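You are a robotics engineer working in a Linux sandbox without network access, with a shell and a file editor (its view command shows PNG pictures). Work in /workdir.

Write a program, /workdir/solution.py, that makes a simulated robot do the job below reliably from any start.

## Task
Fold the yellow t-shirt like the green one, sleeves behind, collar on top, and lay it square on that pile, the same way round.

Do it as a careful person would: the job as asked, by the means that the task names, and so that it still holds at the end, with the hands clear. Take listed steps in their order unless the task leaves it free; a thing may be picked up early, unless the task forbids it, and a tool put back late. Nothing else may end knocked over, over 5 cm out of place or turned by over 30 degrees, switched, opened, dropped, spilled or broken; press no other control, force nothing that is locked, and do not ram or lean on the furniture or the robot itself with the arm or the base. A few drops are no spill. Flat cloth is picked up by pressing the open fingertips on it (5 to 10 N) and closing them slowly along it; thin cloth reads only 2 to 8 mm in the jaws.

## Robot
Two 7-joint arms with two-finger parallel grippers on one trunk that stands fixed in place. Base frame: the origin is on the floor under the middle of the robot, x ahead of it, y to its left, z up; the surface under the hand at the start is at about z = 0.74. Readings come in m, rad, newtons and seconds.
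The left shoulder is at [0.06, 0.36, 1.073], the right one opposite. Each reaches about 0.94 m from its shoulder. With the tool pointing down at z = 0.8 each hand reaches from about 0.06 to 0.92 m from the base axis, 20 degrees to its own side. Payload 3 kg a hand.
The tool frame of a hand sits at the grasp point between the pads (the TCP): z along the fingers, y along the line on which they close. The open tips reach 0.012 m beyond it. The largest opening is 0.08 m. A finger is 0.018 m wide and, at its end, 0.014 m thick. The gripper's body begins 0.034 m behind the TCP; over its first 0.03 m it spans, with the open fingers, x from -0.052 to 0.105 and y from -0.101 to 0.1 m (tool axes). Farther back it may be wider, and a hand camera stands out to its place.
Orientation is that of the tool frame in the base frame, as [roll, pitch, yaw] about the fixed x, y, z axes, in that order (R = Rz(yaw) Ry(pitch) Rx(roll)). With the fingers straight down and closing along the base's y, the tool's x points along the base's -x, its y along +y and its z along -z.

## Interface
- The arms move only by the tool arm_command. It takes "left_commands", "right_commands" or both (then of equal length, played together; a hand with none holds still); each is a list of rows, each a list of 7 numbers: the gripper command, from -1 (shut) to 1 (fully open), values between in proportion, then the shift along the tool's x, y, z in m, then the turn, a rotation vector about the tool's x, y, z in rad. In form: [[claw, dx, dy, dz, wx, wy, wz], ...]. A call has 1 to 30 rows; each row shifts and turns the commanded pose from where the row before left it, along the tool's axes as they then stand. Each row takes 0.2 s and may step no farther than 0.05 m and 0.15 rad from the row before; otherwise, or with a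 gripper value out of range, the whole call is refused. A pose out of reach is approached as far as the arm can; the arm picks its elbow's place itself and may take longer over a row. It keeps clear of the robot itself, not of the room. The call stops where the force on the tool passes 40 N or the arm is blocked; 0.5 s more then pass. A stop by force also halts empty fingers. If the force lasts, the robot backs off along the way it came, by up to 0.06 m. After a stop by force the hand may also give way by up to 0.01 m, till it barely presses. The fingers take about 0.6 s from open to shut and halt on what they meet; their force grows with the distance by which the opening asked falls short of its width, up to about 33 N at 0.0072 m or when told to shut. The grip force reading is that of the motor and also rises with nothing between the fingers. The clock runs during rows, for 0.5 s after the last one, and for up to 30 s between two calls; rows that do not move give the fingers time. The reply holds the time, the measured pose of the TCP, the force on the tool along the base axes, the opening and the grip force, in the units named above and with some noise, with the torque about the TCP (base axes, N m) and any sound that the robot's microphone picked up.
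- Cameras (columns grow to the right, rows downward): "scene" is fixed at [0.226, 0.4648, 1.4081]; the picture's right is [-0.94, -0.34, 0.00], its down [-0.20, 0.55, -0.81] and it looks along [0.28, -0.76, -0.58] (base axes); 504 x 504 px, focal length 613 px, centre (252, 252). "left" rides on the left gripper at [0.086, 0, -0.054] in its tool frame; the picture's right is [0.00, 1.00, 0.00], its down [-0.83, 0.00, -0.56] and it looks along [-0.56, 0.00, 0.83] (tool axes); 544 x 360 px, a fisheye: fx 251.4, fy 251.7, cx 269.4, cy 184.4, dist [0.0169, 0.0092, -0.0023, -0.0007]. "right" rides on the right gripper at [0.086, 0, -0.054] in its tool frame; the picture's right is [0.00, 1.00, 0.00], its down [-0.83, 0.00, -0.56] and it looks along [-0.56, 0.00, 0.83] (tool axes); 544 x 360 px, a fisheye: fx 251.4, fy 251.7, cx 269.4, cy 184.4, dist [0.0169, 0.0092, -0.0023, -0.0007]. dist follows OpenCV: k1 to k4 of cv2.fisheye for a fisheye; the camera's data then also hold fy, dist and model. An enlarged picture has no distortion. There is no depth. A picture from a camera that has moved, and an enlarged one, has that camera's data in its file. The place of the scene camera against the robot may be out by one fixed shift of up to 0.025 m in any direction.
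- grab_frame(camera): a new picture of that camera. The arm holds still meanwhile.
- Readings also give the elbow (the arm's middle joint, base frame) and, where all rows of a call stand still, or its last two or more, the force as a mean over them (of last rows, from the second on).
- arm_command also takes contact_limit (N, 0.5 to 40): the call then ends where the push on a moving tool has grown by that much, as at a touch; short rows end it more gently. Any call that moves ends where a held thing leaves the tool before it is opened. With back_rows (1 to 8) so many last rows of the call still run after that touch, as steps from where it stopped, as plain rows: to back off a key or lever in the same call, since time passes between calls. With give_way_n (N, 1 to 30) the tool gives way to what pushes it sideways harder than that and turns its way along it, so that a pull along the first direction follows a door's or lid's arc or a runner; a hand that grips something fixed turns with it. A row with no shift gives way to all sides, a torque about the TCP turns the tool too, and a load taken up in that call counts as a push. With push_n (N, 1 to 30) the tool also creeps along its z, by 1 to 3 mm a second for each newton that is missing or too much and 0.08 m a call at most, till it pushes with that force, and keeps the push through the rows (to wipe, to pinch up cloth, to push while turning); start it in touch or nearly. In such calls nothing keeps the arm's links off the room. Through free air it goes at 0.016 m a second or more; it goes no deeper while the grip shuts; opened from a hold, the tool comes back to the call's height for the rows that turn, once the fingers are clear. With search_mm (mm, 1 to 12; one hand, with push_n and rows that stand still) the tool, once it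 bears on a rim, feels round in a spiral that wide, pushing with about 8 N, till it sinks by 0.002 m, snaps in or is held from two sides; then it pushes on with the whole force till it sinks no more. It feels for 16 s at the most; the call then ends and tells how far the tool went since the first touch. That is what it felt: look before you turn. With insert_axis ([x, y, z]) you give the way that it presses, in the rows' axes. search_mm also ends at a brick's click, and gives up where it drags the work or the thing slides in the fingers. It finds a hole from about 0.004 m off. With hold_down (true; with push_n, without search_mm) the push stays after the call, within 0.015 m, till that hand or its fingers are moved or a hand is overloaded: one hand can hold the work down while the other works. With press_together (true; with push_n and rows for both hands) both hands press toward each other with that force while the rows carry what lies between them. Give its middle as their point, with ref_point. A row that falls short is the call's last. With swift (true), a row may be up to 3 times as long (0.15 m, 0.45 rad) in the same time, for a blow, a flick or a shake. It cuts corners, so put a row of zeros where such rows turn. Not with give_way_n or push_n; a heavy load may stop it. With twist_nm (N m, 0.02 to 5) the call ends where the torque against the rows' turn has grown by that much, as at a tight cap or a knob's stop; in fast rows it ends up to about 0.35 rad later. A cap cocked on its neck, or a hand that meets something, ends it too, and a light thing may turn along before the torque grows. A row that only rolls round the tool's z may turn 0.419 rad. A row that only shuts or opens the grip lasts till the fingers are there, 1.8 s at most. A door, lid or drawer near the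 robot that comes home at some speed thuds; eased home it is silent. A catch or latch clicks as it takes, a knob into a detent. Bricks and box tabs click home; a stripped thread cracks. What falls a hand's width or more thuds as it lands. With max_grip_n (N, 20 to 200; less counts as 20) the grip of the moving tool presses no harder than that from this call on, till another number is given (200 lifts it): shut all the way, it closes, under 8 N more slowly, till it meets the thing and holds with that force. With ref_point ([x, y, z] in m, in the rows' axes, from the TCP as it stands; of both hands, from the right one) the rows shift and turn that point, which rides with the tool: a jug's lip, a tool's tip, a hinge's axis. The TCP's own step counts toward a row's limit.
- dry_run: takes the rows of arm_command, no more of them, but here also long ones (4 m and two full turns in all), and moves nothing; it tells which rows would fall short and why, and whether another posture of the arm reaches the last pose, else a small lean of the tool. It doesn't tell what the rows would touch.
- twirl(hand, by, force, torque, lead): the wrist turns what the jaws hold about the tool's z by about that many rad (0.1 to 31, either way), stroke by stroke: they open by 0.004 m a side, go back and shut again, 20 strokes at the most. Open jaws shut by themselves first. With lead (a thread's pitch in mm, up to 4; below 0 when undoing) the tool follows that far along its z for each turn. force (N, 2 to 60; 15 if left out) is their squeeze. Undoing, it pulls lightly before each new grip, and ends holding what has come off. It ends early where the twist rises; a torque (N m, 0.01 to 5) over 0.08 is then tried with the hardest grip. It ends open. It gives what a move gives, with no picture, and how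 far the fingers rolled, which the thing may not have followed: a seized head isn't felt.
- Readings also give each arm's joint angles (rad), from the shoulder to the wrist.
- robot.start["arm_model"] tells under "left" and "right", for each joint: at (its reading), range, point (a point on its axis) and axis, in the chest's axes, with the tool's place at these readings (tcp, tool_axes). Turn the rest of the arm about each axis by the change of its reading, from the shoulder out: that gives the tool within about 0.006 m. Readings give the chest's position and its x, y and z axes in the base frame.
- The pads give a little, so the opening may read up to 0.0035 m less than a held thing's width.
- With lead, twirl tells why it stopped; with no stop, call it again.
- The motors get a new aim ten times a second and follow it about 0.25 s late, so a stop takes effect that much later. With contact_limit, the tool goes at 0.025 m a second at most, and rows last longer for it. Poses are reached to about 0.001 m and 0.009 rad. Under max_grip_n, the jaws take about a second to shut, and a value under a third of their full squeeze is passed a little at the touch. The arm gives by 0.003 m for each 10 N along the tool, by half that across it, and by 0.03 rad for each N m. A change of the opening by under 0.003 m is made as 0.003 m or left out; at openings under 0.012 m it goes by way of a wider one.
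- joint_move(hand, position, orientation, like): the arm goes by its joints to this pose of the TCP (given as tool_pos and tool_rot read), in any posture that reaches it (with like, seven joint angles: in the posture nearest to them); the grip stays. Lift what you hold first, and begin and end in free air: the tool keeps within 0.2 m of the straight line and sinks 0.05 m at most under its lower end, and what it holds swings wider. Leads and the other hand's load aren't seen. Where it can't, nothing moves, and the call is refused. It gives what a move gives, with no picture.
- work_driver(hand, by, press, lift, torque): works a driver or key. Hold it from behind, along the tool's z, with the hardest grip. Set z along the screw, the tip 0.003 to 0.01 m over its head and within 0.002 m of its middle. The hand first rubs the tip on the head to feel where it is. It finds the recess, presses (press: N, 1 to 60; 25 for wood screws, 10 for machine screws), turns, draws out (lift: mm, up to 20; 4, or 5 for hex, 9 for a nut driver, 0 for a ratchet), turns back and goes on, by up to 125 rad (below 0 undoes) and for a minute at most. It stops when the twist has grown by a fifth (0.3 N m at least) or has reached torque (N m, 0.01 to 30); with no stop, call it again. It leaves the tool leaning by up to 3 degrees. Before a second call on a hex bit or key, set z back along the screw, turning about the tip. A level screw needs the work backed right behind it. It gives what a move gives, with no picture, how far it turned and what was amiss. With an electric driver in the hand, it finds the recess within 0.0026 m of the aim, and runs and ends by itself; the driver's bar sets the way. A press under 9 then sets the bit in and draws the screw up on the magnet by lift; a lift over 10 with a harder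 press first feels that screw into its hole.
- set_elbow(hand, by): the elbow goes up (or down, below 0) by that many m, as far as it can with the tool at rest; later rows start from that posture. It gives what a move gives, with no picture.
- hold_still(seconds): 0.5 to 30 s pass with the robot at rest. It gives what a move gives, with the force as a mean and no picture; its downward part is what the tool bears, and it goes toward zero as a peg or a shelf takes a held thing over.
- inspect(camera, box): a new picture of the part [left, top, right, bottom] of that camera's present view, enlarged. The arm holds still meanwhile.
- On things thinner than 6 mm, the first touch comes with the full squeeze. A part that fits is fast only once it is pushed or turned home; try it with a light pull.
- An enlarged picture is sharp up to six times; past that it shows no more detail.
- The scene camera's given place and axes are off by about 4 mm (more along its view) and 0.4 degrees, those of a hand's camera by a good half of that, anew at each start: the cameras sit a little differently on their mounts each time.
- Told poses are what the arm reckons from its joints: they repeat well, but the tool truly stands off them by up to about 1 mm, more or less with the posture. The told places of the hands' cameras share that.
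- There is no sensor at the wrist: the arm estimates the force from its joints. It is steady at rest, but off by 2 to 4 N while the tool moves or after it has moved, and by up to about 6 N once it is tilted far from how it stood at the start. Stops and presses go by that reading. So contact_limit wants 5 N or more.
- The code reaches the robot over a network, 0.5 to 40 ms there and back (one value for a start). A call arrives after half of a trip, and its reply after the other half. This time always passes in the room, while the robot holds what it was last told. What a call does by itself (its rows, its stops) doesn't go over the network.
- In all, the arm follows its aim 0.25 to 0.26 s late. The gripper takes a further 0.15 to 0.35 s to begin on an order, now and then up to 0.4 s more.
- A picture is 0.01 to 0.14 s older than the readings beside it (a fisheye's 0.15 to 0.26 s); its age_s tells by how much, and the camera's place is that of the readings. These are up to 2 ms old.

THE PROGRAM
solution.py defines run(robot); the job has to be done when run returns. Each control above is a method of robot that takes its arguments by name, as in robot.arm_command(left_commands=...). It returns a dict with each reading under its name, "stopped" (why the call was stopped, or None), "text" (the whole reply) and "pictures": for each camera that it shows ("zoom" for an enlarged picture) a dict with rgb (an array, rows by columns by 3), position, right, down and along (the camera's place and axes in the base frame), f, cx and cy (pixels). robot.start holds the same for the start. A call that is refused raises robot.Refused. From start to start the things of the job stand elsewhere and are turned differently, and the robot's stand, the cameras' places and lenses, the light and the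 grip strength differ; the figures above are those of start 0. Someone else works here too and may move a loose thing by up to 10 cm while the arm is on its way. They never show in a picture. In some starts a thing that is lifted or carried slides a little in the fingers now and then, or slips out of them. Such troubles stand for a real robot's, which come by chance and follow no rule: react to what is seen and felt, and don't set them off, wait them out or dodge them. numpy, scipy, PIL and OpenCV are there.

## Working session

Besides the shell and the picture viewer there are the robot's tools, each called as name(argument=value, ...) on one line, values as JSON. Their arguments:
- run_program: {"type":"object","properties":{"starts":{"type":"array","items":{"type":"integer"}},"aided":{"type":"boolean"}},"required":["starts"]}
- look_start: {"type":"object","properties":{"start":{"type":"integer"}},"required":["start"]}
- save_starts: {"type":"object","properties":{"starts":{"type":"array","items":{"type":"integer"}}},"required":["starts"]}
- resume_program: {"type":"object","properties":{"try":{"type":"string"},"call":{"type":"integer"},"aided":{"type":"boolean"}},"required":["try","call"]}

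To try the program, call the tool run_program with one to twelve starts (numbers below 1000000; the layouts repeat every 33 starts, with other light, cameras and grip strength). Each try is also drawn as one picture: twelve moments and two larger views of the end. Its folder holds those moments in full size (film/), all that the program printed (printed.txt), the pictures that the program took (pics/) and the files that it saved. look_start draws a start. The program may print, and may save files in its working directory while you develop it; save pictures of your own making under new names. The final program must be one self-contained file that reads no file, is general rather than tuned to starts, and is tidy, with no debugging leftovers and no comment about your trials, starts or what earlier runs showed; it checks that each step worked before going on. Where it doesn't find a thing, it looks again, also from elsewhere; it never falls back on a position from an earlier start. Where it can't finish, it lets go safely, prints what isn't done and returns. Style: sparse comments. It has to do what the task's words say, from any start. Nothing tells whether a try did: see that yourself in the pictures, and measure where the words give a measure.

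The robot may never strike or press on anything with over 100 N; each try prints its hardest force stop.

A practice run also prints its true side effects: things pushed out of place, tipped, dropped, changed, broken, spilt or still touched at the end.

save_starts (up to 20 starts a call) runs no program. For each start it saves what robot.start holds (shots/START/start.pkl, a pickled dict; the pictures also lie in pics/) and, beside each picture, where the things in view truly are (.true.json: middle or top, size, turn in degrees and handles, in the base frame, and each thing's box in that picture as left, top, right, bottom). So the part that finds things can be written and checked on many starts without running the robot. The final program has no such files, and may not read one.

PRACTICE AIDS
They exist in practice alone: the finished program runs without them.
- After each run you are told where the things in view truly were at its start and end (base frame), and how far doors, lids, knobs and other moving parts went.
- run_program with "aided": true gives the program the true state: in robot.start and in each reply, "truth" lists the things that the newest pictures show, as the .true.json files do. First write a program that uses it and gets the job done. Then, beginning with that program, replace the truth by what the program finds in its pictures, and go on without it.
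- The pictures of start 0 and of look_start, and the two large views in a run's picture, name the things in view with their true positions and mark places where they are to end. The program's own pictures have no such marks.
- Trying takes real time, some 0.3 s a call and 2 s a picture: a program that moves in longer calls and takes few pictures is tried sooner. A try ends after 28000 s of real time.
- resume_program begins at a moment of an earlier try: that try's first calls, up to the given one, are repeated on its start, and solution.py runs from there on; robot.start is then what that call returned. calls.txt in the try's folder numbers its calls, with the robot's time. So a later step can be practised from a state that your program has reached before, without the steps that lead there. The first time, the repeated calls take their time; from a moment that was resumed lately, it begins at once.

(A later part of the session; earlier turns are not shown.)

```bash
cd /workdir; sed -n 800,1200p solution.py; cat dev/lg.sh dev/ed.py dev/zv.py dev/pv.py dev/pk.py
```

```text
    if P[:, 0].min() < site.edge + 0.012:
        return None
    for order in sorted([(0, 1), (1, 0)], key=lambda o: P[o[1], 1] - P[o[0], 1]):
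        poses = {h: (P[i], pinch_pose(site, h, P[i], perp(F.axis), heading(P[1 - i] - P[i]))) for h, i in zip(HANDS, order)}
        if P[order[0], 1] > P[order[1], 1] - 0.08 and all(R is not None for _, R in poses.values()):
            held = {h: np.array([spots[i, 0], abs(spots[i, 1]) - BITE / 2]) for h, i in zip(HANDS, order)}
            return poses, held, norm(np.array(found) - [CUFF, HEM]).max()


def lay(g, site, held, crease):
    """Hangs the shirt by one side and draws it toward the robot till its near fold line lies at x = crease."""
    way = np.sign(held["left"][0] - held["right"][0])
    middle = strip_place(site, way)
    y = {h: middle + way * (held[h][0] - LENGTH / 2) + SIDE[h] * 0.002 for h in HANDS}
    t = {h: held[h][1] for h in HANDS}

    def pose(touch, slip=0.0, clear=0.0):
        """The shirt lies on the table from its far cuff up to the line `touch`."""
        return {h: ([crease + FOLD - min(touch, t[h]) + slip, y[h], TABLE + 0.025 + clear + max(t[h] - touch, 0)], outward(h)) for h in HANDS}
    first, slip = -CUFF[1], 0.03
    while slip > -0.2 and not all(reaches(h, *v) for h, v in pose(first, slip, 0.02).items()):
        slip -= 0.01
    note("   slip", slip, "middle", middle, "crease", crease)  #D
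    x = max((g.pos("left")[0] + g.pos("right")[0]) / 2, 0.5)
    g.route({h: (g.pos(h) + 0.12 * UP,) for h in HANDS}, pose(first, x - crease - FOLD + first, 0.02), pose(first, slip, 0.02),
            speed=0.3, slack=0.03)
    g.log("  hung")  #D
    check_hold(g, HANDS)
    g.route(pose(first, slip), pose(first + 0.06, slip - 0.02), pose(min(t.values()), 0.025), pose(max(t.values()), 0.025), pose(1))
    g.log("  laid")  #D
    site.shirt = np.array([crease + FOLD, middle])
    return -way * np.pi / 2 + np.pi


def fold_over(g, radius, way):
    """Carries what each hand holds along `way` over a fold line at that distance, without pulling on it."""
    check_hold(g, HANDS)
    legs = [{h: ([*(g.pos(h)[:2] + 2 * r * share * way), TABLE + 0.026 + 0.006 * share + r * rise],
                 turn([*perp(way), 0], 0.35 * share) @ g.aim[h]) for h, r in radius.items()}
            for share, rise in ((0.1, 0.3), (0.3, 0.62), (0.5, 0.75), (0.72, 0.6), (0.92, 0.28), (1, 0))]
    g.route(*legs, speed=0.15)
    g.log("  folded")  #D
    release(g, HANDS, 0.012 * way)


def fold_near_side(g, site, tries):
    """Gets the shirt flat on its front and folds the near side in; returns the heading from neck to hem."""
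    holds = 0
    for attempt in tries:
        m, pics = view(g, site, "flat")
        F, score = fit_pattern(m)
        near = 1 if F.axis[1] > 0 else -1
        grips = {k: side_spots(site, m, F, k * near) for k in (1, -1)} if score > 0.2 and area(m) > 0.06 else {}
        grips = {k: v for k, v in grips.items() if v}
        note("fit", score, "area", area(m), F.origin, np.degrees(F.angle), "neck", neckline(pics, F), {k: round(v[2], 3) for k, v in grips.items()})  #D
        if not grips or holds > 4 or off_pile(site.pile, GRID[m]).min() == 0 and area(m) < 0.1:
            unfold(g, site, m, attempt)
            holds = 0
            continue
        front = neckline(pics, F) > 0.025
        side = -1 if front else 1
        if side not in grips or -side in grips and grips[side][2] > grips[-side][2] + 0.035:
            side = -side
        poses, held, error = grips[side]
        way = np.sign(held["left"][0] - held["right"][0])
        back_up = front != (side * near * way > 0)
        crease = max(0.44 - 0.012 * way, site.edge + 0.025)
        cover = area(m & filled(F.out(PATTERN))) / area(filled(F.out(PATTERN)))
        ready = back_up and (cover > 0.85 and error < 0.035 or site.edge > 0.37 and error < 0.05)
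        note("  side", side, "back_up", back_up, "cover", cover, "ready", ready, held)  #D
        if not pinch(g, poses):
            continue
        holds += 1
        if back_up and not ready and site.edge <= 0.37:
            crease = max(crease, site.edge + 0.17)
        lay(g, site, held, crease)
        if ready:
            fold_over(g, {h: held[h][1] - FOLD + ROLL for h in HANDS}, np.array([1.0, 0]))
            return way * np.pi / 2
        release(g, HANDS)
    raise Trouble("the shirt would not lie flat")


def fold_line(m, F, side, s):
    """How far the outline lies from the middle line there."""
    Q = F.into(GRID[m])
    return (side * Q[np.abs(Q[:, 0] - s) < 0.025, 1]).max(initial=0)


def fold_far_side(g, site, angle):
    near = 1 if angle > 0 else -1
    for _ in range(3):
        m, pics = view(g, site, "one")
        F, score = fit_pattern(m, folded(near), angle)
        lines = np.array([fold_line(m, F, near, s) for s in (0.07, 0.22, 0.38)])
        bare, stray = misfit(m, F.out(folded(near)))
        grip = side_spots(site, m, F, -near)
        note("one", score, F.origin, np.degrees(F.angle), "lines", lines, "bare/stray cm2", 1e4 * bare, 1e4 * stray, grip and grip[2])  #D
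        if not grip or np.abs(lines - FOLD).max() > 0.022 or bare > 0.0025 or stray > 0.002:
            raise Trouble("the first fold is untidy")
        poses, held, _ = grip
        if pinch(g, poses):
            line = {h: FOLD + (FOLD - np.interp(held[h][0], (0.07, 0.22, 0.38), lines)) / 2 for h in HANDS}
            fold_over(g, {h: held[h][1] + BITE / 4 - line[h] + ROLL for h in HANDS}, near * perp(F.axis))
            site.shirt = F.out([LENGTH / 2, 0])
            return
    raise Trouble("the far side could not be pinched")


def find_strip(g, site, angle):
    """The frame of the strip on its middle line, and its width at the shoulders."""
    m, pics = view(g, site, "strip")
    F, score = fit_pattern(m, folded(1, -1), angle)
    stations = np.array([0.06, 0.14, 0.22, 0.30, 0.38])
    left, right = (np.array([fold_line(m, F, k, s) for s in stations]) for k in (1, -1))
    slope, offset = np.polyfit(stations, (left - right) / 2, 1)
    F = Frame(F.out([0, offset]), F.angle + slope)
    bare, stray = misfit(m, F.out(folded(1, -1)))
    note("strip", score, F.origin, np.degrees(F.angle), "widths", left + right, "bare/stray cm2", 1e4 * bare, 1e4 * stray)  #D
    if np.abs(left + right - 2 * FOLD).max() > 0.03 or bare > 0.0015 or stray > 0.001:
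        raise Trouble("the side folds are untidy")
    return F, left[0] + right[0]


# ---------------------------------------------------------------- sliding the pile

def plan_stroke(site, goal):
    """The stroke that gets the pile nearest to the goal: hooking it toward the robot's middle, or pushing it away."""
    pile, angle = site.pile, facing_pile(site.pile)[0]
    need, options = goal - pile.origin, []
    for k in range(4):
        yaw, facing, hooked = angle - k % 2 * np.pi / 2, angle + k * np.pi / 2, k in (1, 2)
        R, gap = down(yaw, -0.2 if hooked else -0.38), (0.024, 0.017)[k % 2]
        for skew in np.linspace(-0.4, 0.4, 17):
            way = toward(facing + skew)
            start = pile.origin - (PILE[k % 2] + gap) / np.cos(skew) * way
            clear = start[1] > site.wall + max(0.034, 0.135 * abs(np.cos(yaw))) and start[0] > 0.36
            if clear and need @ way > 0.012 and span("right", [*start, 0.763], R) < STRETCH + 0.012:
                options.append((start, way, need @ way, (gap - 0.011) / np.cos(skew), R, yaw, TABLE + (0.024 if hooked else 0.0175)))
    return max(options, key=lambda option: option[2], default=None)


def stroke(g, site, goal):
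    """Slides the pile toward the goal with two fingertips on one of its sides; tells whether there was one to use."""
    plan = plan_stroke(site, goal)
    if plan is None:
        return False
    start, way, length, lead, R, yaw, z = plan
    note("stroke", start, way, length, np.degrees(yaw))  #D
    above = [start[0], max(start[1], site.wall + 0.16), 0.9]
    if start[1] < site.wall + 0.25:
        g.swing(above, R, [1.1, 0.7, -1.1, 2.3, 0.9, 0.7, -yaw - 0.6], -0.18)
    else:
        g.hurry({"right": ([*start, 1.0], R)}, {"right": (above,)})
    end = start + way * (length + lead)
    try:
        g.spare_wall(g.plan([{"right": ([*p, z],)} for p in (start, end)], 0.2, 1)[0])
        g.route({"right": ([*start + [0, 0.02 * (start[1] < site.wall + 0.1)], 0.83], R, claw_of(0.07))}, speed=0.15)
        g.route({"right": ([*start, 0.81],)}, {"right": ([*start, z],)}, speed=0.05, spin=0.5, contact_limit=12)
        g.log("  down")  #D
        g.route({"right": ([*end, z],)}, speed=0.05, contact_limit=20)
        g.log("  slid")  #D
        site.pile = Frame(site.pile.origin + length * way, site.pile.angle)
        g.route({"right": (g.pos("right") + [*-0.015 * way, 0.006],)})
    except Trouble:
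        pass
    x, y, _ = g.pos("right")
    g.route({"right": ([x, y + 0.003, 0.87],)}, {"right": ([x, max(y, site.wall + 0.22), 0.92],)}, slack=0.03)
    return True


def pair(centre, z, angle, gap, roll=0.0, tilts=(-0.2, -0.2), claw=None):
    """Both hands side by side, facing along `angle`."""
    across = perp(toward(angle))
    return {h: ([*(centre + SIDE[h] * gap / 2 * across), z], turn([*across, 0], roll) @ down(angle - SIDE[h] * np.pi / 2, tilt), claw)
            for h, tilt in zip(HANDS, tilts)}


def facing_pile(pile):
    """The heading of the hands over the pile, and 1 where the collar lies that way."""
    way = 1 if pile.axis[0] > 0 else -1
    return heading(way * pile.axis), way


def doubling(pile, gap):
    """Legs that hang the strip over the pile, lay its lower half, and bring the upper half back over it."""
    angle, way = facing_pile(pile)

    def at(s, height, roll):
        return pair(pile.out([s, 0]), PILE_TOP + height, angle, gap, way * roll, (-0.42, -0.06))
    return ([at(0.04, 0.44, 0)], [at(0.04, 0.41, 0), at(-0.005, 0.37, 0.1), at(-0.13, 0.24, 0.4)],
            [at(-0.12 + 0.18 * np.sin(a), 0.035 + 0.19 * np.cos(a), 0.4) for a in np.radians([15, 35, 55, 72, 90])])


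def strain(site, pile):
    """By how much the hands would be short of reach or of room at a pile in that place."""
    angle, _ = facing_pile(pile)
    poses = [pair(pile.out([s, 0]), PILE_TOP + z, angle, 0.17, roll, (-0.42, -0.06)) for s, z, roll in ((0.04, 0.44, -0.45), (-0.13, 0.24, 0), (0.06, 0.035, 0))]
    return (max(0, *(span("left", *leg["left"][:2]) - STRETCH for leg in poses))
            + max(0, *(site.wall + 0.165 - leg["right"][0][1] for leg in poses)))


def pile_goal(site, obstacle=None):
    """The nearest place for the pile that both hands reach and that is clear of the obstacle's points."""
    here = site.pile

    def cost(shift):
        pile = Frame(here.origin + shift, here.angle)
        over = max(0, min(site.edge + 0.005, corners(here)[:, 0].min()) - corners(pile)[:, 0].min())
        crowd = 0 if obstacle is None else max(0, 0.022 - off_pile(pile, obstacle).min())
        skew = abs(wrap(heading(shift) - facing_pile(here)[0] - np.pi / 2)) * shift.any()
        return norm(shift) + 10 * strain(site, pile) + 30 * (over + crowd) + 0.05 * (skew > 0.35)
    shifts = (np.array([a, b]) for a in 0.015 * np.arange(-12, 5) for b in 0.015 * np.arange(18))
    return here.origin + min((v for v in shifts if v @ toward(facing_pile(here)[0] - 0.35) <= 0), key=cost)


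def strip_place(site, way):
    """The y for the middle of the shirt that leaves room for the pile; way is 1 with the collar toward it."""
    low = max(site.low, corners(Frame(pile_goal(site), site.pile.angle))[:, 1].max() + 0.012)
    return min(max(low + 0.075, -0.09) if way > 0 else low + 0.04, site.high - 0.015 - LENGTH) + LENGTH / 2


def fetch_pile(g, site, F):
    """Slides the pile into the reach of both hands; tells whether it had to."""
    obstacle = F.out(rim(np.array([[-0.045, 0.1], [LENGTH, 0.1], [LENGTH, -0.1], [-0.045, -0.1]]))[0])
    for k in range(5):
        meant = site.pile
        find_pile(g, site)
        if k == 0 and site.home:
            site.home = Frame(site.home.origin + site.pile.origin - meant.origin, site.home.angle)
        goal = pile_goal(site, obstacle)
        note("goal", goal, "strain", strain(site, site.pile))  #D
        if strain(site, site.pile) < 0.012 or k == 4:
            break
        site.home = site.home or site.pile
        if not stroke(g, site, goal):
            break
    if strain(site, site.pile) > 0.05:
        raise Trouble("the pile could not be brought within reach")


def find_stack(g, site):
    """The middle of the pile with whatever lies on it, or None."""
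    seen = colours(over_pile(g, site, z=1.2), PILE_TOP + 0.005)
    for m in (seen["green"], seen["green"] | seen["yellow"]):
        m = biggest(opened(m, 3))
        if area(m) > 0.03 and np.abs(rectangle(m)[1] / 2 - PILE).max() < 0.025:
            return rectangle(m)[0].origin


def return_pile(g, site):
    """Slides the pile back to where it stood; returns how far from there it ends."""
    if site.home is None:
        return 0.0
    first, before = site.pile, find_stack(g, site)
    for _ in range(4):
        if norm(site.home.origin - site.pile.origin) < 0.025 or not stroke(g, site, site.home.origin):
            break
        after = find_stack(g, site)
        if before is not None and after is not None:
            site.pile = Frame(first.origin + after - before, first.angle)
        note("back", site.pile.origin, "home", site.home.origin, before, after)  #D
    return norm(site.home.origin - site.pile.origin)


# ---------------------------------------------------------------- onto the pile

def lift_strip(g, site, F, gap):
    """Hangs the strip from the hands at its shoulders and turns it to face the pile's way."""
    final, way = facing_pile(site.pile)
    facing, centre = heading(way * F.axis), F.out([0.02, 0])
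    top = np.array([0.55, (centre + 0.14 * F.axis)[1]])
    beside = np.array([np.clip(site.pile.origin[0], 0.55, 0.62), site.pile.origin[1] + 0.2])
    g.route(*[pair(centre + along * (top - centre), z, facing + turned * (final - facing), gap + taut * TAUT)
              for along, z, turned, taut in ((0.2, 0.85, 0, 0.2), (0.55, 0.95, 0.15, 0.5), (0.85, 1.05, 0.4, 0.8), (1, 1.2, 0.75, 1))],
            speed=0.2, spin=0.8, slack=0.03)
    g.log("  hung")  #D
    check_hold(g, HANDS)
    g.route(pair((top + beside) / 2, 1.22, final, gap + TAUT), pair(beside, 1.22, final, gap + TAUT), speed=0.15, spin=0.8, slack=0.03)
    g.log("  turned")  #D


def take_shoulders(g, site, angle):
    """Pinches both shoulders of the strip; returns its frame and the gap between the hands."""
    for _ in range(3):
        F, width = find_strip(g, site, angle)
        facing, gap, centre = heading(facing_pile(site.pile)[1] * F.axis), max(width - 0.04, 0.15), F.out([0.02, 0])
        g.hurry(pair(centre, 0.97, facing / 2, gap + 0.1, claw=claw_of(BITE)), pair(centre, 0.87, facing, gap + 0.02))
        if pinch(g, {h: (np.array(p[:2]), R) for h, (p, R, _) in pair(centre, 0, facing, gap).items()}):
            return F, gap
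        g.hurry(pair(centre, 0.87, facing, gap + 0.02), pair(centre, 0.97, facing / 2, gap + 0.1))
    raise Trouble("the shoulders could not be pinched")


def stack(g, site, angle):
    F, gap = take_shoulders(g, site, angle)
    lift_strip(g, site, F, gap)
    seen = pile_frame(biggest(opened(np.any([colours(g.picture(h, tag="turned"), PILE_TOP - 0.004)["green"] for h in HANDS], 0), 5)))
    note("  pile seen", seen and seen.origin, site.pile.origin)  #D
    if seen and norm(seen.origin - site.pile.origin) > 0.018:
        if site.home:
            site.home = Frame(site.home.origin + seen.origin - site.pile.origin, site.home.angle)
        site.pile = seen
        if strain(site, seen) > 0.03:
            raise Trouble("the pile was moved out of reach")
    hang, lower, upper = doubling(site.pile, gap + TAUT)
    g.route(*hang, {"rows": 3}, speed=0.12, spin=0.8, slack=0.03)
    check_hold(g, HANDS)
    g.route(*lower, speed=0.13, slack=0.03)
    g.log("  lower")  #D
    g.route(*upper, speed=0.13, slack=0.03)
    g.log("  upper")  #D
    site.shirt = site.pile.origin
    release(g, HANDS, 0.01 * site.pile.axis)
    g.hurry({"left": (g.pos("left") + [0, 0.2, 0.2],), "right": (g.pos("right") + [0, 0.04, 0.15],)})


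def flaw(g, site):
    """How far the packet's outline is from the pile's, at worst."""
    pic = over_pile(g, site, z=1.2)
    m = cloth_mask([pic], PILE_TOP + 0.012)
    if area(m) < 0.02:
        return 1.0
    Q = site.pile.into(GRID[m])
    edges = np.r_[Q.max(0) - PILE, -Q.min(0) - PILE]
    bare, stray = misfit(m, corners(site.pile), 0.02)
    neck = neckline([pic], Frame(site.pile.out([Q[:, 0].max(), 0]), site.pile.angle + np.pi), PILE_TOP + 0.02)
    note("packet edges", edges, "bare/stray", 1e4 * bare, 1e4 * stray, "neck", neck, [t for t in g.robot.grab_frame(camera="right").get("truth") or [] if "t-shirt" in t["name"]])  #D
    return max(np.abs(edges).max(), 0.03 * (bare > 0.001))


def fold_and_stack(g, site, tries):
    angle = fold_near_side(g, site, tries)
    fold_far_side(g, site, angle)
    fetch_pile(g, site, find_strip(g, site, angle)[0])
    stack(g, site, angle)
    if flaw(g, site) > 0.025:
        return  #D
        raise Trouble("the shirt does not lie square on the pile")


def run(robot):
    g = Rig(robot)
    try:
        site = Site(g)
        find_pile(g, site)
    except Trouble as why:
        print(f"Not done, nothing was touched: {why}.")
        return
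    tries = iter(range(20))
    problem = None
    for _ in range(8):
        try:
            fold_and_stack(g, site, tries)
            problem = None
            break
        except Trouble as why:
            problem = why
            note("TROUBLE", why)  #D
            let_go(g, site)
    try:
        off = return_pile(g, site)
        g.tuck_right()
        g.hurry({h: (None, None, 1.0) for h in HANDS} | {"left": ([0.4, 0.3, 1.2], outward("left"), 1.0)})
        if off > 0.04:
            print(f"Not done: the pile is {100 * off:.0f} cm from where it stood.")
    except Trouble as why:
        let_go(g, site)
        print(f"Not done: the pile may not be back in its place: {why}.")
    g.log("end")  #D
    print(f"Not done: the shirt is not folded on the pile: {problem}." if problem else "The shirt lies folded on the pile.")
#!/bin/bash
# lg.sh run start...
r=$1; shift
for s in "$@"; do echo "=== $s"; grep -v -e '^   pile ' -e '^   swing' -e 'every row is in' -e '^free goal' -e '^site' -e '^goal' runs/${r}_start$s/log.txt | sed -e 's/ w0[.0-9]*//g' -e 's/ F\[[^]]*\]//' -e 's/\[ /[/g; s/  */ /g' | cut -c1-${W:-210}; done
class Ed:
    def __init__(s,f='/workdir/dev/sol.py'): s.f=f; s.s=open(f).read()
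    def rep(s,a,b,cnt=1):
        assert s.s.count(a)>=1,a
        s.s=s.s.replace(a,b,cnt)
    def between(s,a,b,new):
        i=s.s.index(a); j=s.s.index(b,i); s.s=s.s[:i]+new+s.s[j:]
    def save(s): open(s.f,'w').write(s.s)
"""ortho montage of the zoom pictures of runs: zv.py cols width run [run...]"""
from dev.tools import *
import sys
cols,w=int(sys.argv[1]),int(sys.argv[2])
ims=[];lab=[]
for r in sys.argv[3:]:
    pat='*_rz' 
    if ':' in r: r,pat=r.split(':')
    for f in sorted(glob.glob(f'runs/{r}/v{pat}.pkl')):
        p=load(f); im=ortho(p,0.25,0.9,-0.27,0.43,0.7/w,z=0.745)
        ims.append(im[...,::-1].copy()); lab.append(f.split('/')[1].split('start')[1]+' '+f.split('/')[-1][1:-4])
cv2.imwrite('dev/m1.png',mont(ims,cols,w,lab))
"""raw montage of pictures: pv.py cols width glob..."""
from dev.tools import *
import sys
cols,w=int(sys.argv[1]),int(sys.argv[2])
ims=[];lab=[]
for g in sys.argv[3:]:
  for f in sorted(glob.glob('runs/'+g+'.pkl')):
    im=load(f)['rgb']; n=max(im.shape); c=np.zeros((n,n,3),np.uint8); c[:im.shape[0],:im.shape[1]]=im
    ims.append(cv2.resize(c[...,::-1],(w,w),interpolation=cv2.INTER_AREA)); lab.append(f[5:-4])
cv2.imwrite('dev/m1.png',mont(ims,cols,w,lab))
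"""packet close-up: pk.py cx cy z files..."""
from dev.tools import *
import sys
cx,cy,z=map(float,sys.argv[1:4]); ims=[]
for f in sys.argv[4:]:
    im=ortho(load(f),cx-0.16,cx+0.16,cy-0.16,cy+0.16,0.0006,z)[...,::-1].copy()
    a,b=int(0.0945/0.0006),int(0.1145/0.0006); c=im.shape[0]//2
    cv2.rectangle(im,(c-a,c-b),(c+a,c+b),(255,0,0),1); ims.append(im)
cv2.imwrite('dev/m1.png',np.hstack(ims))
```

run_program(starts=[2,3,4,5,6,9,10,25], aided=true)

```text
start 2: the program ran to its end; ended at 410 s after 331 calls; force stops 0; side effects: none; picture: runs/023_start2/film.png
truly, at the start (base frame, m): yellow t-shirt middle [0.502, -0.221, 0.77], its own corners (two of the hem, then the upper outer ends) [[0.47, -0.203, 0.741], [0.49, -0.148, 0.742], [0.465, -0.181, 0.763], [0.535, -0.227, 0.741]], the middle of its top edge [0.547, -0.165, 0.743], 21% lying open; folded green t-shirt middle [0.493, -0.422, 0.771], turned -106.0 degrees; folded blue t-shirt middle [0.503, -0.422, 0.75], turned -109.0 degrees
truly, at the end (base frame, m): yellow t-shirt middle [0.491, -0.41, 0.799], its own corners (two of the hem, then the upper outer ends) [[0.546, -0.395, 0.783], [0.558, -0.454, 0.788], [0.541, -0.468, 0.795], [0.529, -0.329, 0.799]], the middle of its top edge [0.541, -0.415, 0.824], 24% lying open; folded green t-shirt middle [0.485, -0.412, 0.771], turned -101.0 degrees; folded blue t-shirt middle [0.496, -0.425, 0.75], turned -103.0 degrees
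The shirt lies folded on the pile.

start 3: the program ran to its end; ended at 444 s after 417 calls; force stops 0; side effects: none; picture: runs/023_start3/film.png
truly, at the start (base frame, m): yellow t-shirt middle [0.455, -0.058, 0.77], its own corners (two of the hem, then the upper outer ends) [[0.425, -0.037, 0.741], [0.451, 0.016, 0.742], [0.422, -0.014, 0.763], [0.488, -0.067, 0.741]], the middle of its top edge [0.506, -0.006, 0.743], 21% lying open; folded green t-shirt middle [0.517, -0.325, 0.771], turned -71.0 degrees; folded blue t-shirt middle [0.526, -0.315, 0.75], turned -73.0 degrees
truly, at the end (base frame, m): yellow t-shirt middle [0.549, 0.172, 0.747], its own corners (two of the hem, then the upper outer ends) [[0.707, -0.031, 0.742], [0.436, -0.034, 0.746], [0.327, 0.261, 0.756], [0.773, 0.266, 0.741]], the middle of its top edge [0.526, 0.34, 0.746], 84% lying open; folded green t-shirt middle [0.517, -0.325, 0.771], turned -71.0 degrees; folded blue t-shirt middle [0.526, -0.315, 0.75], turned -73.0 degrees
Not done: the shirt is not folded on the pile: a pose was out of reach.

start 4: the program ran to its end; ended at 776 s after 705 calls; force stops 2, the hardest at 40 N; side effects: none; picture: runs/023_start4/film.png
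truly, at the start (base frame, m): yellow t-shirt middle [0.592, -0.043, 0.77], its own corners (two of the hem, then the upper outer ends) [[0.556, -0.036, 0.741], [0.558, 0.023, 0.742], [0.544, -0.017, 0.763], [0.626, -0.038, 0.741]], the middle of its top edge [0.617, 0.025, 0.743], 21% lying open; folded green t-shirt middle [0.534, -0.328, 0.771], turned -87.0 degrees; folded blue t-shirt middle [0.545, -0.323, 0.75], turned -90.0 degrees
truly, at the end (base frame, m): yellow t-shirt middle [0.56, 0.112, 0.745], its own corners (two of the hem, then the upper outer ends) [[0.411, -0.108, 0.745], [0.651, -0.098, 0.742], [0.8, 0.188, 0.751], [0.329, 0.222, 0.741]], the middle of its top edge [0.573, 0.298, 0.742], 88% lying open; folded green t-shirt middle [0.533, -0.319, 0.771], turned -83.0 degrees
Not done: the shirt is not folded on the pile: the shirt would not lie flat.

start 5: the program ran to its end; ended at 434 s after 355 calls; force stops 0; side effects: none; picture: runs/023_start5/film.png
truly, at the start (base frame, m): yellow t-shirt middle [0.526, -0.092, 0.77], its own corners (two of the hem, then the upper outer ends) [[0.489, -0.089, 0.741], [0.484, -0.031, 0.742], [0.475, -0.071, 0.763], [0.559, -0.083, 0.741]], the middle of its top edge [0.543, -0.022, 0.743], 21% lying open; folded green t-shirt middle [0.575, -0.316, 0.771], turned -74.0 degrees; folded blue t-shirt middle [0.585, -0.305, 0.75], turned -76.0 degrees
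truly, at the end (base frame, m): yellow t-shirt middle [0.566, -0.312, 0.789], its own corners (two of the hem, then the upper outer ends) [[0.701, -0.356, 0.783], [0.57, -0.225, 0.787], [0.534, -0.254, 0.793], [0.637, -0.35, 0.797]], the middle of its top edge [0.66, -0.265, 0.783], 33% lying open
The shirt lies folded on the pile.

start 6: the program ran to its end; ended at 500 s after 404 calls; force stops 0; side effects: none; picture: runs/023_start6/film.png
truly, at the start (base frame, m): yellow t-shirt middle [0.543, -0.094, 0.77], its own corners (two of the hem, then the upper outer ends) [[0.508, -0.083, 0.741], [0.516, -0.025, 0.742], [0.498, -0.063, 0.763], [0.577, -0.093, 0.741]], the middle of its top edge [0.575, -0.029, 0.743], 21% lying open; folded green t-shirt middle [0.519, -0.364, 0.771], turned -79.0 degrees; folded blue t-shirt middle [0.53, -0.352, 0.75], turned -82.0 degrees; scrap tray middle [0.768, 0.525, 0.751], turned -90.0 degrees
truly, at the end (base frame, m): yellow t-shirt middle [0.508, -0.351, 0.795], its own corners (two of the hem, then the upper outer ends) [[0.579, -0.29, 0.786], [0.595, -0.431, 0.775], [0.541, -0.386, 0.806], [0.486, -0.266, 0.797]], the middle of its top edge [0.607, -0.294, 0.783], 32% lying open; folded green t-shirt middle [0.522, -0.351, 0.771], turned -74.0 degrees; folded blue t-shirt middle [0.533, -0.347, 0.75], turned -77.0 degrees
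The shirt lies folded on the pile.

start 9: the program ran to its end; ended at 805 s after 648 calls; force stops 0; side effects: none; picture: runs/023_start9/film.png
truly, at the start (base frame, m): yellow t-shirt middle [0.53, -0.094, 0.77], its own corners (two of the hem, then the upper outer ends) [[0.495, -0.084, 0.741], [0.502, -0.025, 0.742], [0.485, -0.063, 0.763], [0.565, -0.092, 0.741]], the middle of its top edge [0.561, -0.029, 0.743], 21% lying open; folded green t-shirt middle [0.543, -0.357, 0.771], turned -117.0 degrees; folded blue t-shirt middle [0.552, -0.353, 0.75], turned -119.0 degrees
truly, at the end (base frame, m): yellow t-shirt middle [0.534, 0.128, 0.745], its own corners (two of the hem, then the upper outer ends) [[0.619, 0.35, 0.742], [0.373, 0.319, 0.749], [0.311, 0.015, 0.756], [0.766, 0.06, 0.741]], the middle of its top edge [0.546, -0.057, 0.742], 90% lying open; folded green t-shirt middle [0.543, -0.357, 0.771], turned -117.0 degrees
Not done: the shirt is not folded on the pile: the shirt would not lie flat.

start 10: the program ran to its end; ended at 694 s after 611 calls; force stops 0; side effects: none; picture: runs/023_start10/film.png
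truly, at the start (base frame, m): yellow t-shirt middle [0.477, -0.075, 0.77], its own corners (two of the hem, then the upper outer ends) [[0.441, -0.075, 0.741], [0.431, -0.018, 0.742], [0.425, -0.059, 0.763], [0.51, -0.064, 0.741]], the middle of its top edge [0.489, -0.004, 0.743], 21% lying open; folded green t-shirt middle [0.52, -0.327, 0.771], turned -104.0 degrees; folded blue t-shirt middle [0.53, -0.328, 0.75], turned -107.0 degrees
truly, at the end (base frame, m): yellow t-shirt middle [0.557, 0.117, 0.745], its own corners (two of the hem, then the upper outer ends) [[0.402, -0.102, 0.753], [0.703, -0.103, 0.747], [0.792, 0.222, 0.744], [0.327, 0.208, 0.746]], the middle of its top edge [0.55, 0.26, 0.742], 90% lying open; folded green t-shirt middle [0.52, -0.327, 0.771], turned -104.0 degrees; folded blue t-shirt middle [0.53, -0.328, 0.75], turned -107.0 degrees
Not done: the shirt is not folded on the pile: the shirt would not lie flat.

start 25: the program ran to its end; ended at 1160 s after 918 calls; force stops 0; side effects: none; picture: runs/023_start25/film.png
truly, at the start (base frame, m): yellow t-shirt middle [0.604, -0.041, 0.77], its own corners (two of the hem, then the upper outer ends) [[0.567, -0.044, 0.741], [0.553, 0.013, 0.742], [0.55, -0.029, 0.763], [0.635, -0.027, 0.741]], the middle of its top edge [0.609, 0.031, 0.743], 21% lying open; folded green t-shirt middle [0.519, -0.384, 0.771], turned -96.0 degrees; folded blue t-shirt middle [0.529, -0.387, 0.75], turned -99.0 degrees; scrap tray middle [0.768, 0.525, 0.751], turned -90.0 degrees
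truly, at the end (base frame, m): yellow t-shirt middle [0.546, 0.088, 0.745], its own corners (two of the hem, then the upper outer ends) [[0.398, -0.133, 0.754], [0.698, -0.131, 0.743], [0.697, 0.175, 0.741], [0.356, 0.183, 0.748]], the middle of its top edge [0.552, 0.277, 0.742], 91% lying open; folded green t-shirt middle [0.513, -0.378, 0.771], turned -93.0 degrees
Not done: the shirt is not folded on the pile: the shirt would not lie flat.
```

```bash
cd /workdir; for s in 2 3 5 6; do echo "=== $s"; grep -e '^fit' -e '^  side' -e '^one' -e '^strip' -e TROUBLE -e '^packet' -e '^length' -e '!!' -e '^end' runs/023_start$s/log.txt | cut -c1-220 | sed -e "s/{'left': array.*//" ; done
```

```text
=== 2
fit 0.147 area 0.031 [0.526, -0.075] -144.983 neck 0.003000000026077032 {}
length 0.205
length 0.388
length 0.373
length 0.415
fit 0.209 area 0.09 [0.508, -0.073] 43.035 neck 0.006000000052154064 {1: np.float64(0.066)}
  side 1 back_up True cover 0.607 ready False 
fit 0.177 area 0.088 [0.818, 0.033] 160.439 neck 0.0010000000474974513 {}
length 0.391
length 0.438
fit 0.289 area 0.094 [0.492, 0.187] -37.653 neck 0.061000000685453415 {1: np.float64(0.008)}
  side 1 back_up False cover 0.641 ready False 
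fit 0.362 area 0.131 [0.562, 0.24] -91.095 neck 0.06800000369548798 {1: np.float64(0.021), -1: np.float64(0.057)}
  side 1 back_up False cover 0.886 ready False 
fit 0.418 area 0.134 [0.56, 0.253] -90.997 neck 0.052000001072883606 {1: np.float64(0.014), -1: np.float64(0.038)}
  side -1 back_up True cover 0.912 ready False 
fit 0.488 area 0.132 [0.538, 0.263] -84.645 neck 0.014000000432133675 {1: np.float64(0.012), -1: np.float64(0.024)}
  side 1 back_up True cover 0.894 ready True 
one t=300.6/4432 | l [0.546 0.211 1.17 ] F[-0.8, -0.5, 0.9] w0.0801 | r [ 0.548 -0.13   1.17 ] F[-0.8, 0.8, 1.5] w0.0801 el -0.33 arm -0.447
one 0.591 [0.557, 0.247] -90.807 lines [0.095, 0.098, 0.096] bare/stray cm2 0.0 0.0 0.003
strip t=321.4/4824 | l [0.557 0.201 1.17 ] F[-0.1, 0.1, 1.0] w0.0798 | r [ 0.555 -0.138  1.169] F[1.3, 0.8, 0.4] w0.0801 el -0.33 arm -0.446
strip 0.502 [0.562, 0.248] -90.898 widths [0.174, 0.176, 0.179, 0.181, 0.18] bare/stray cm2 0.0 0.04
strip t=346.0/4885 | l [0.559 0.198 1.17 ] F[-1.0, 0.6, 0.9] w0.0798 | r [ 0.56  -0.142  1.17 ] F[-1.1, -1.3, 2.2] w0.0801 el -0.33 arm -0.473
strip 0.502 [0.563, 0.247] -90.839 widths [0.172, 0.174, 0.179, 0.179, 0.18] bare/stray cm2 0.0 0.0
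packet edges [-0.012, 0.004, -0.013, 0.01] bare/stray 5.28 0.0 neck 0 [{'name': 'yellow t-shirt', 'centre': [0.499, -0.343, 0.799], 'corners': [[0.384, -0.408, 0.792], [0.557, -0.447, 0.806], [0.59, -0.285, 0.783], [0.42
end t=409.7/6258 | l [0.399 0.3   1.2  ] F[-0.8, 0.2, 0.4] w0.0798 | r [ 0.331 -0.3    1.15 ] F[-0.7, 0.5, 1.9] w0.0801 el -0.35 arm -0.502
=== 3
fit 0.133 area 0.029 [0.484, -0.201] 146.649 neck 0.0020000000949949026 {}
   !! [array([ 0.48 , -0.122,  1.25 ])] ['stopped in row 12 (left hand): the held thing left the tool; the commanded pose is now the measured one']
TROUBLE stopped in row 12 (left hand): the held thing left the tool; the commanded pose is now the measured one
fit 0.121 area 0.032 [0.583, -0.192] 158.864 neck 0.010999999940395355 {}
length 0.367
length 0.348
length 0.417
fit 0.315 area 0.095 [0.494, 0.032] 43.871 neck 0.061000000685453415 {1: np.float64(0.073)}
  side 1 back_up False cover 0.645 ready False 
   !! [array([0.675, 0.355, 0.866]), array([0.424, 0.281, 0.866])] ['right hand out of reach, approached as far as the arm can: row 6 (row 6: the arm would meet the other arm; short by 0.064 m and 0.105 rad)']
TROUBLE a pose was out of reach
fit 0.313 area 0.094 [0.501, 0.034] 43.926 neck 0.06300000101327896 {1: np.float64(0.074)}
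  side 1 back_up False cover 0.637 ready False 
fit 0.36 area 0.134 [0.534, -0.019] 89.437 neck 0.029999999329447746 {1: np.float64(0.06), -1: np.float64(0.031)}
  side -1 back_up True cover 0.903 ready True 
one t=190.5/2036 | l [0.524 0.368 1.17 ] F[-2.1, 1.7, -0.3] w0.0801 | r [0.524 0.03  1.17 ] F[-0.9, -1.2, 1.5] w0.0796 el -0.3 arm -0.406
one 0.314 [0.538, -0.01] 93.919 lines [0.004, 0.087, 0.094] bare/stray cm2 236.0 1.12 None
TROUBLE the first fold is untidy
fit 0.201 area 0.081 [0.855, 0.284] -176.03 neck 0.0010000000474974513 {}
length 0.252
length 0.462
fit 0.349 area 0.087 [0.523, 0.294] -41.491 neck 0.05999999865889549 {1: np.float64(0.008)}
  side 1 back_up False cover 0.59 ready False 
fit 0.307 area 0.119 [0.549, 0.385] -89.349 neck 0.004999999888241291 {1: np.float64(0.026), -1: np.float64(0.046)}
  side 1 back_up True cover 0.804 ready False 
fit 0.28 area 0.122 [0.564, 0.372] -91.398 neck 0.026000000536441803 {1: np.float64(0.019), -1: np.float64(0.058)}
  side 1 back_up False cover 0.828 ready False 
fit 0.407 area 0.137 [0.572, 0.369] -92.709 neck 0.03099999949336052 {1: np.float64(0.016), -1: np.float64(0.04)}
  side -1 back_up True cover 0.922 ready False 
   !! [array([0.333, 0.266, 0.843]), array([ 0.454, -0.027,  0.844])] ['left hand out of reach, approached as far as the arm can: row 2 (row 2: joint 4 at its end (1 is at the shoulder); short by 0.009 m and 0.0 rad)']
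TROUBLE a pose was out of reach
   !! [array([0.5 , 0.22, 1.12])] ['left hand out of reach, approached as far as the arm can: row 1 (row 1: joint 4 at its end (1 is at the shoulder); short by 0.048 m and 0.0 rad)']
   !! [array([0.5 , 0.22, 1.12])] ['left hand out of reach, approached as far as the arm can: row 1 (row 1: joint 4 at its end (1 is at the shoulder); short by 0.048 m and 0.0 rad)']
   !! [array([0.547, 0.333, 1.17 ]), array([ 0.547, -0.007,  1.17 ])] ['left hand out of reach, approached as far as the arm can: row 1 (row 1: joint 4 at its end (1 is at the shoulder); short by 0.083 m and 0.0 rad)']
TROUBLE a pose was out of reach
   !! [array([0.5 , 0.22, 1.12])] ['left hand out of reach, approached as far as the arm can: row 1 (row 1: joint 4 at its end (1 is at the shoulder); short by 0.045 m and 0.0 rad)']
fit 0.278 area 0.123 [0.542, 0.39] -84.978 neck 0.008999999612569809 {1: np.float64(0.011), -1: np.float64(0.048)}
  side 1 back_up True cover 0.824 ready False 
   !! [array([0.328, 0.255, 0.758]), array([ 0.436, -0.03 ,  0.758])] ['left hand out of reach, approached as far as the arm can: row 2 (row 2: joint 4 at its end (1 is at the shoulder); short by 0.005 m and 0.0 rad)']
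TROUBLE a pose was out of reach
fit 0.277 area 0.123 [0.542, 0.392] -84.921 neck 0.00800000037997961 {1: np.float64(0.011), -1: np.float64(0.048)}
  side 1 back_up True cover 0.823 ready False 
   !! [array([0.328, 0.255, 0.758]), array([ 0.438, -0.03 ,  0.758])] ["left hand out of reach, approached as far as the arm can: row 2 (row 2: the arm would meet the robot's body; short by 0.004 m and 0.0 rad)"]
TROUBLE a pose was out of reach
fit 0.28 area 0.123 [0.543, 0.389] -87.737 neck 0.006000000052154064 {1: np.float64(0.032), -1: np.float64(0.035)}
  side 1 back_up True cover 0.83 ready False 
   !! [array([0.328, 0.253, 0.758]), array([ 0.439, -0.032,  0.758])] ['left hand out of reach, approached as far as the arm can: row 2 (row 2: joint 4 at its end (1 is at the shoulder); short by 0.004 m and 0.0 rad)']
TROUBLE a pose was out of reach
end t=444.2/4938 | l [0.4   0.299 1.2  ] F[0.4, 1.9, -1.3] w0.0794 | r [ 0.33 -0.3   1.15] F[0.4, 0.2, 1.4] w0.0796 el -0.35 arm -0.471
=== 5
fit 0.127 area 0.028 [0.459, 0.076] -118.85 neck 0 {}
length 0.214
length 0.399
length 0.395
fit 0.335 area 0.075 [0.52, 0.091] 28.102 neck 0.003000000026077032 {}
fit 0.302 area 0.076 [0.521, 0.092] 29.038 neck 0.003000000026077032 {}
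fit 0.307 area 0.076 [0.522, 0.09] 29.362 neck 0.003000000026077032 {}
length 0.427
length 0.409
length 0.367
length 0.383
fit 0.197 area 0.068 [0.82, -0.028] 116.903 neck 0 {}
length 0.471
fit 0.328 area 0.097 [0.491, 0.014] 39.683 neck 0.029999999329447746 {1: np.float64(0.02)}
  side 1 back_up False cover 0.657 ready False 
fit 0.39 area 0.134 [0.539, -0.014] 93.064 neck 0 {1: np.float64(0.025), -1: np.float64(0.04)}
  side 1 back_up True cover 0.911 ready True 
one t=325.4/4536 | l [0.524 0.361 1.17 ] F[0.9, 1.3, 0.1] w0.0801 | r [0.524 0.022 1.169] F[1.1, 0.0, -0.7] w0.0801 el -0.3 arm -0.402
one 0.504 [0.534, -0.029] 91.335 lines [0.094, 0.095, 0.104] bare/stray cm2 14.4 0.0 0.035
strip t=346.4/5010 | l [0.529 0.357 1.17 ] F[-0.7, 1.4, 0.6] w0.0801 | r [0.53  0.018 1.17 ] F[0.0, 0.0, -0.9] w0.0801 el -0.3 arm -0.406
strip 0.461 [0.532, -0.019] 90.126 widths [0.176, 0.178, 0.191, 0.188, 0.185] bare/stray cm2 1.6 0.0
strip t=370.2/5066 | l [0.532 0.371 1.17 ] F[-0.4, 2.0, 1.1] w0.0801 | r [0.532 0.032 1.168] F[0.7, -0.9, 1.6] w0.0801 el -0.28 arm -0.454
strip 0.465 [0.535, -0.02] 90.756 widths [0.176, 0.18, 0.191, 0.185, 0.184] bare/stray cm2 2.24 0.0
packet edges [-0.027, 0.034, 0.01, 0.012] bare/stray 24.8 12.68 neck 0.0020000000949949026 [{'name': 'yellow t-shirt', 'centre': [0.546, -0.245, 0.794], 'corners': [[0.413, -0.184, 0.767], [0.526, -0.387, 0.775], [0.685,
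end t=434.3/6353 | l [0.4   0.301 1.201] F[0.6, 1.1, 0.8] w0.0795 | r [ 0.33 -0.3   1.15] F[0.7, 0.4, 0.8] w0.0801 el -0.35 arm -0.471
=== 6
fit 0.13 area 0.03 [0.616, -0.221] 165.563 neck 0.004000000189989805 {}
length 0.225
length 0.414
length 0.407
fit 0.211 area 0.081 [0.508, 0.276] -42.345 neck 0.0 {1: np.float64(0.034)}
  side 1 back_up True cover 0.552 ready False 
fit 0.302 area 0.126 [0.628, 0.324] -92.469 neck 0.004999999888241291 {1: np.float64(0.03), -1: np.float64(0.061)}
  side 1 back_up True cover 0.85 ready True 
one t=144.5/1758 | l [0.546 0.301 1.171] F[-0.9, -0.5, 2.0] w0.0794 | r [ 0.547 -0.039  1.17 ] F[-1.7, -1.6, -1.0] w0.0801 el -0.31 arm -0.421
one 0.301 [0.563, 0.373] -91.571 lines [0.103, 0.097, 0.095] bare/stray cm2 127.72 7.6 0.033
TROUBLE the first fold is untidy
fit 0.192 area 0.097 [0.62, 0.375] -90.712 neck 0 {}
length 0.398
length 0.443
fit 0.254 area 0.09 [0.495, -0.019] 41.049 neck 0.07000000029802322 {1: np.float64(0.032)}
  side 1 back_up False cover 0.609 ready False 
fit 0.252 area 0.116 [0.542, -0.031] 92.377 neck 0.06599999964237213 {}
fit 0.248 area 0.116 [0.543, -0.031] 92.744 neck 0.06300000101327896 {}
length 0.44
fit 0.446 area 0.104 [0.841, 0.105] -179.992 neck 0.010999999940395355 {1: np.float64(0.011), -1: np.float64(0.025)}
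  side 1 back_up True cover 0.702 ready False 
fit 0.466 area 0.123 [0.617, 0.357] -90.034 neck 0.012000000104308128 {1: np.float64(0.019), -1: np.float64(0.014)}
  side 1 back_up True cover 0.835 ready False 
fit 0.443 area 0.13 [0.621, 0.339] -91.079 neck 0.054999999701976776 {1: np.float64(0.011), -1: np.float64(0.025)}
  side -1 back_up True cover 0.881 ready True 
one t=386.7/5513 | l [0.548 0.3   1.169] F[-0.7, -1.1, 1.0] w0.0801 | r [ 0.549 -0.039  1.17 ] F[0.6, -2.0, -1.2] w0.0798 el -0.31 arm -0.421
one 0.547 [0.559, 0.337] -90.858 lines [0.095, 0.098, 0.096] bare/stray cm2 0.2 0.0 0.016
strip t=410.7/6030 | l [0.556 0.292 1.17 ] F[-1.6, -1.6, 1.7] w0.0801 | r [ 0.557 -0.048  1.17 ] F[-0.1, -4.4, -3.3] w0.0798 el -0.31 arm -0.42
strip 0.479 [0.559, 0.335] -89.928 widths [0.171, 0.173, 0.178, 0.18, 0.182] bare/stray cm2 0.0 0.0
strip t=438.0/6085 | l [0.559 0.281 1.17 ] F[-2.7, 0.9, -1.1] w0.0801 | r [ 0.56  -0.059  1.169] F[-0.3, -3.5, -0.4] w0.0798 el -0.31 arm -0.453
strip 0.477 [0.56, 0.334] -90.191 widths [0.172, 0.173, 0.18, 0.18, 0.182] bare/stray cm2 0.0 0.0
packet edges [-0.01, 0.018, 0.005, 0.031] bare/stray 6.12 5.4 neck 0.007000000216066837 [{'name': 'yellow t-shirt', 'centre': [0.495, -0.252, 0.796], 'corners': [[0.383, -0.177, 0.787], [0.435, -0.392, 0.768], [0.606, -0
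end t=499.8/7063 | l [0.4 0.3 1.2] F[-2.6, -2.3, 0.5] w0.0801 | r [ 0.33 -0.3   1.15] F[-1.6, -2.7, 0.7] w0.0801 el -0.35 arm -0.471
```

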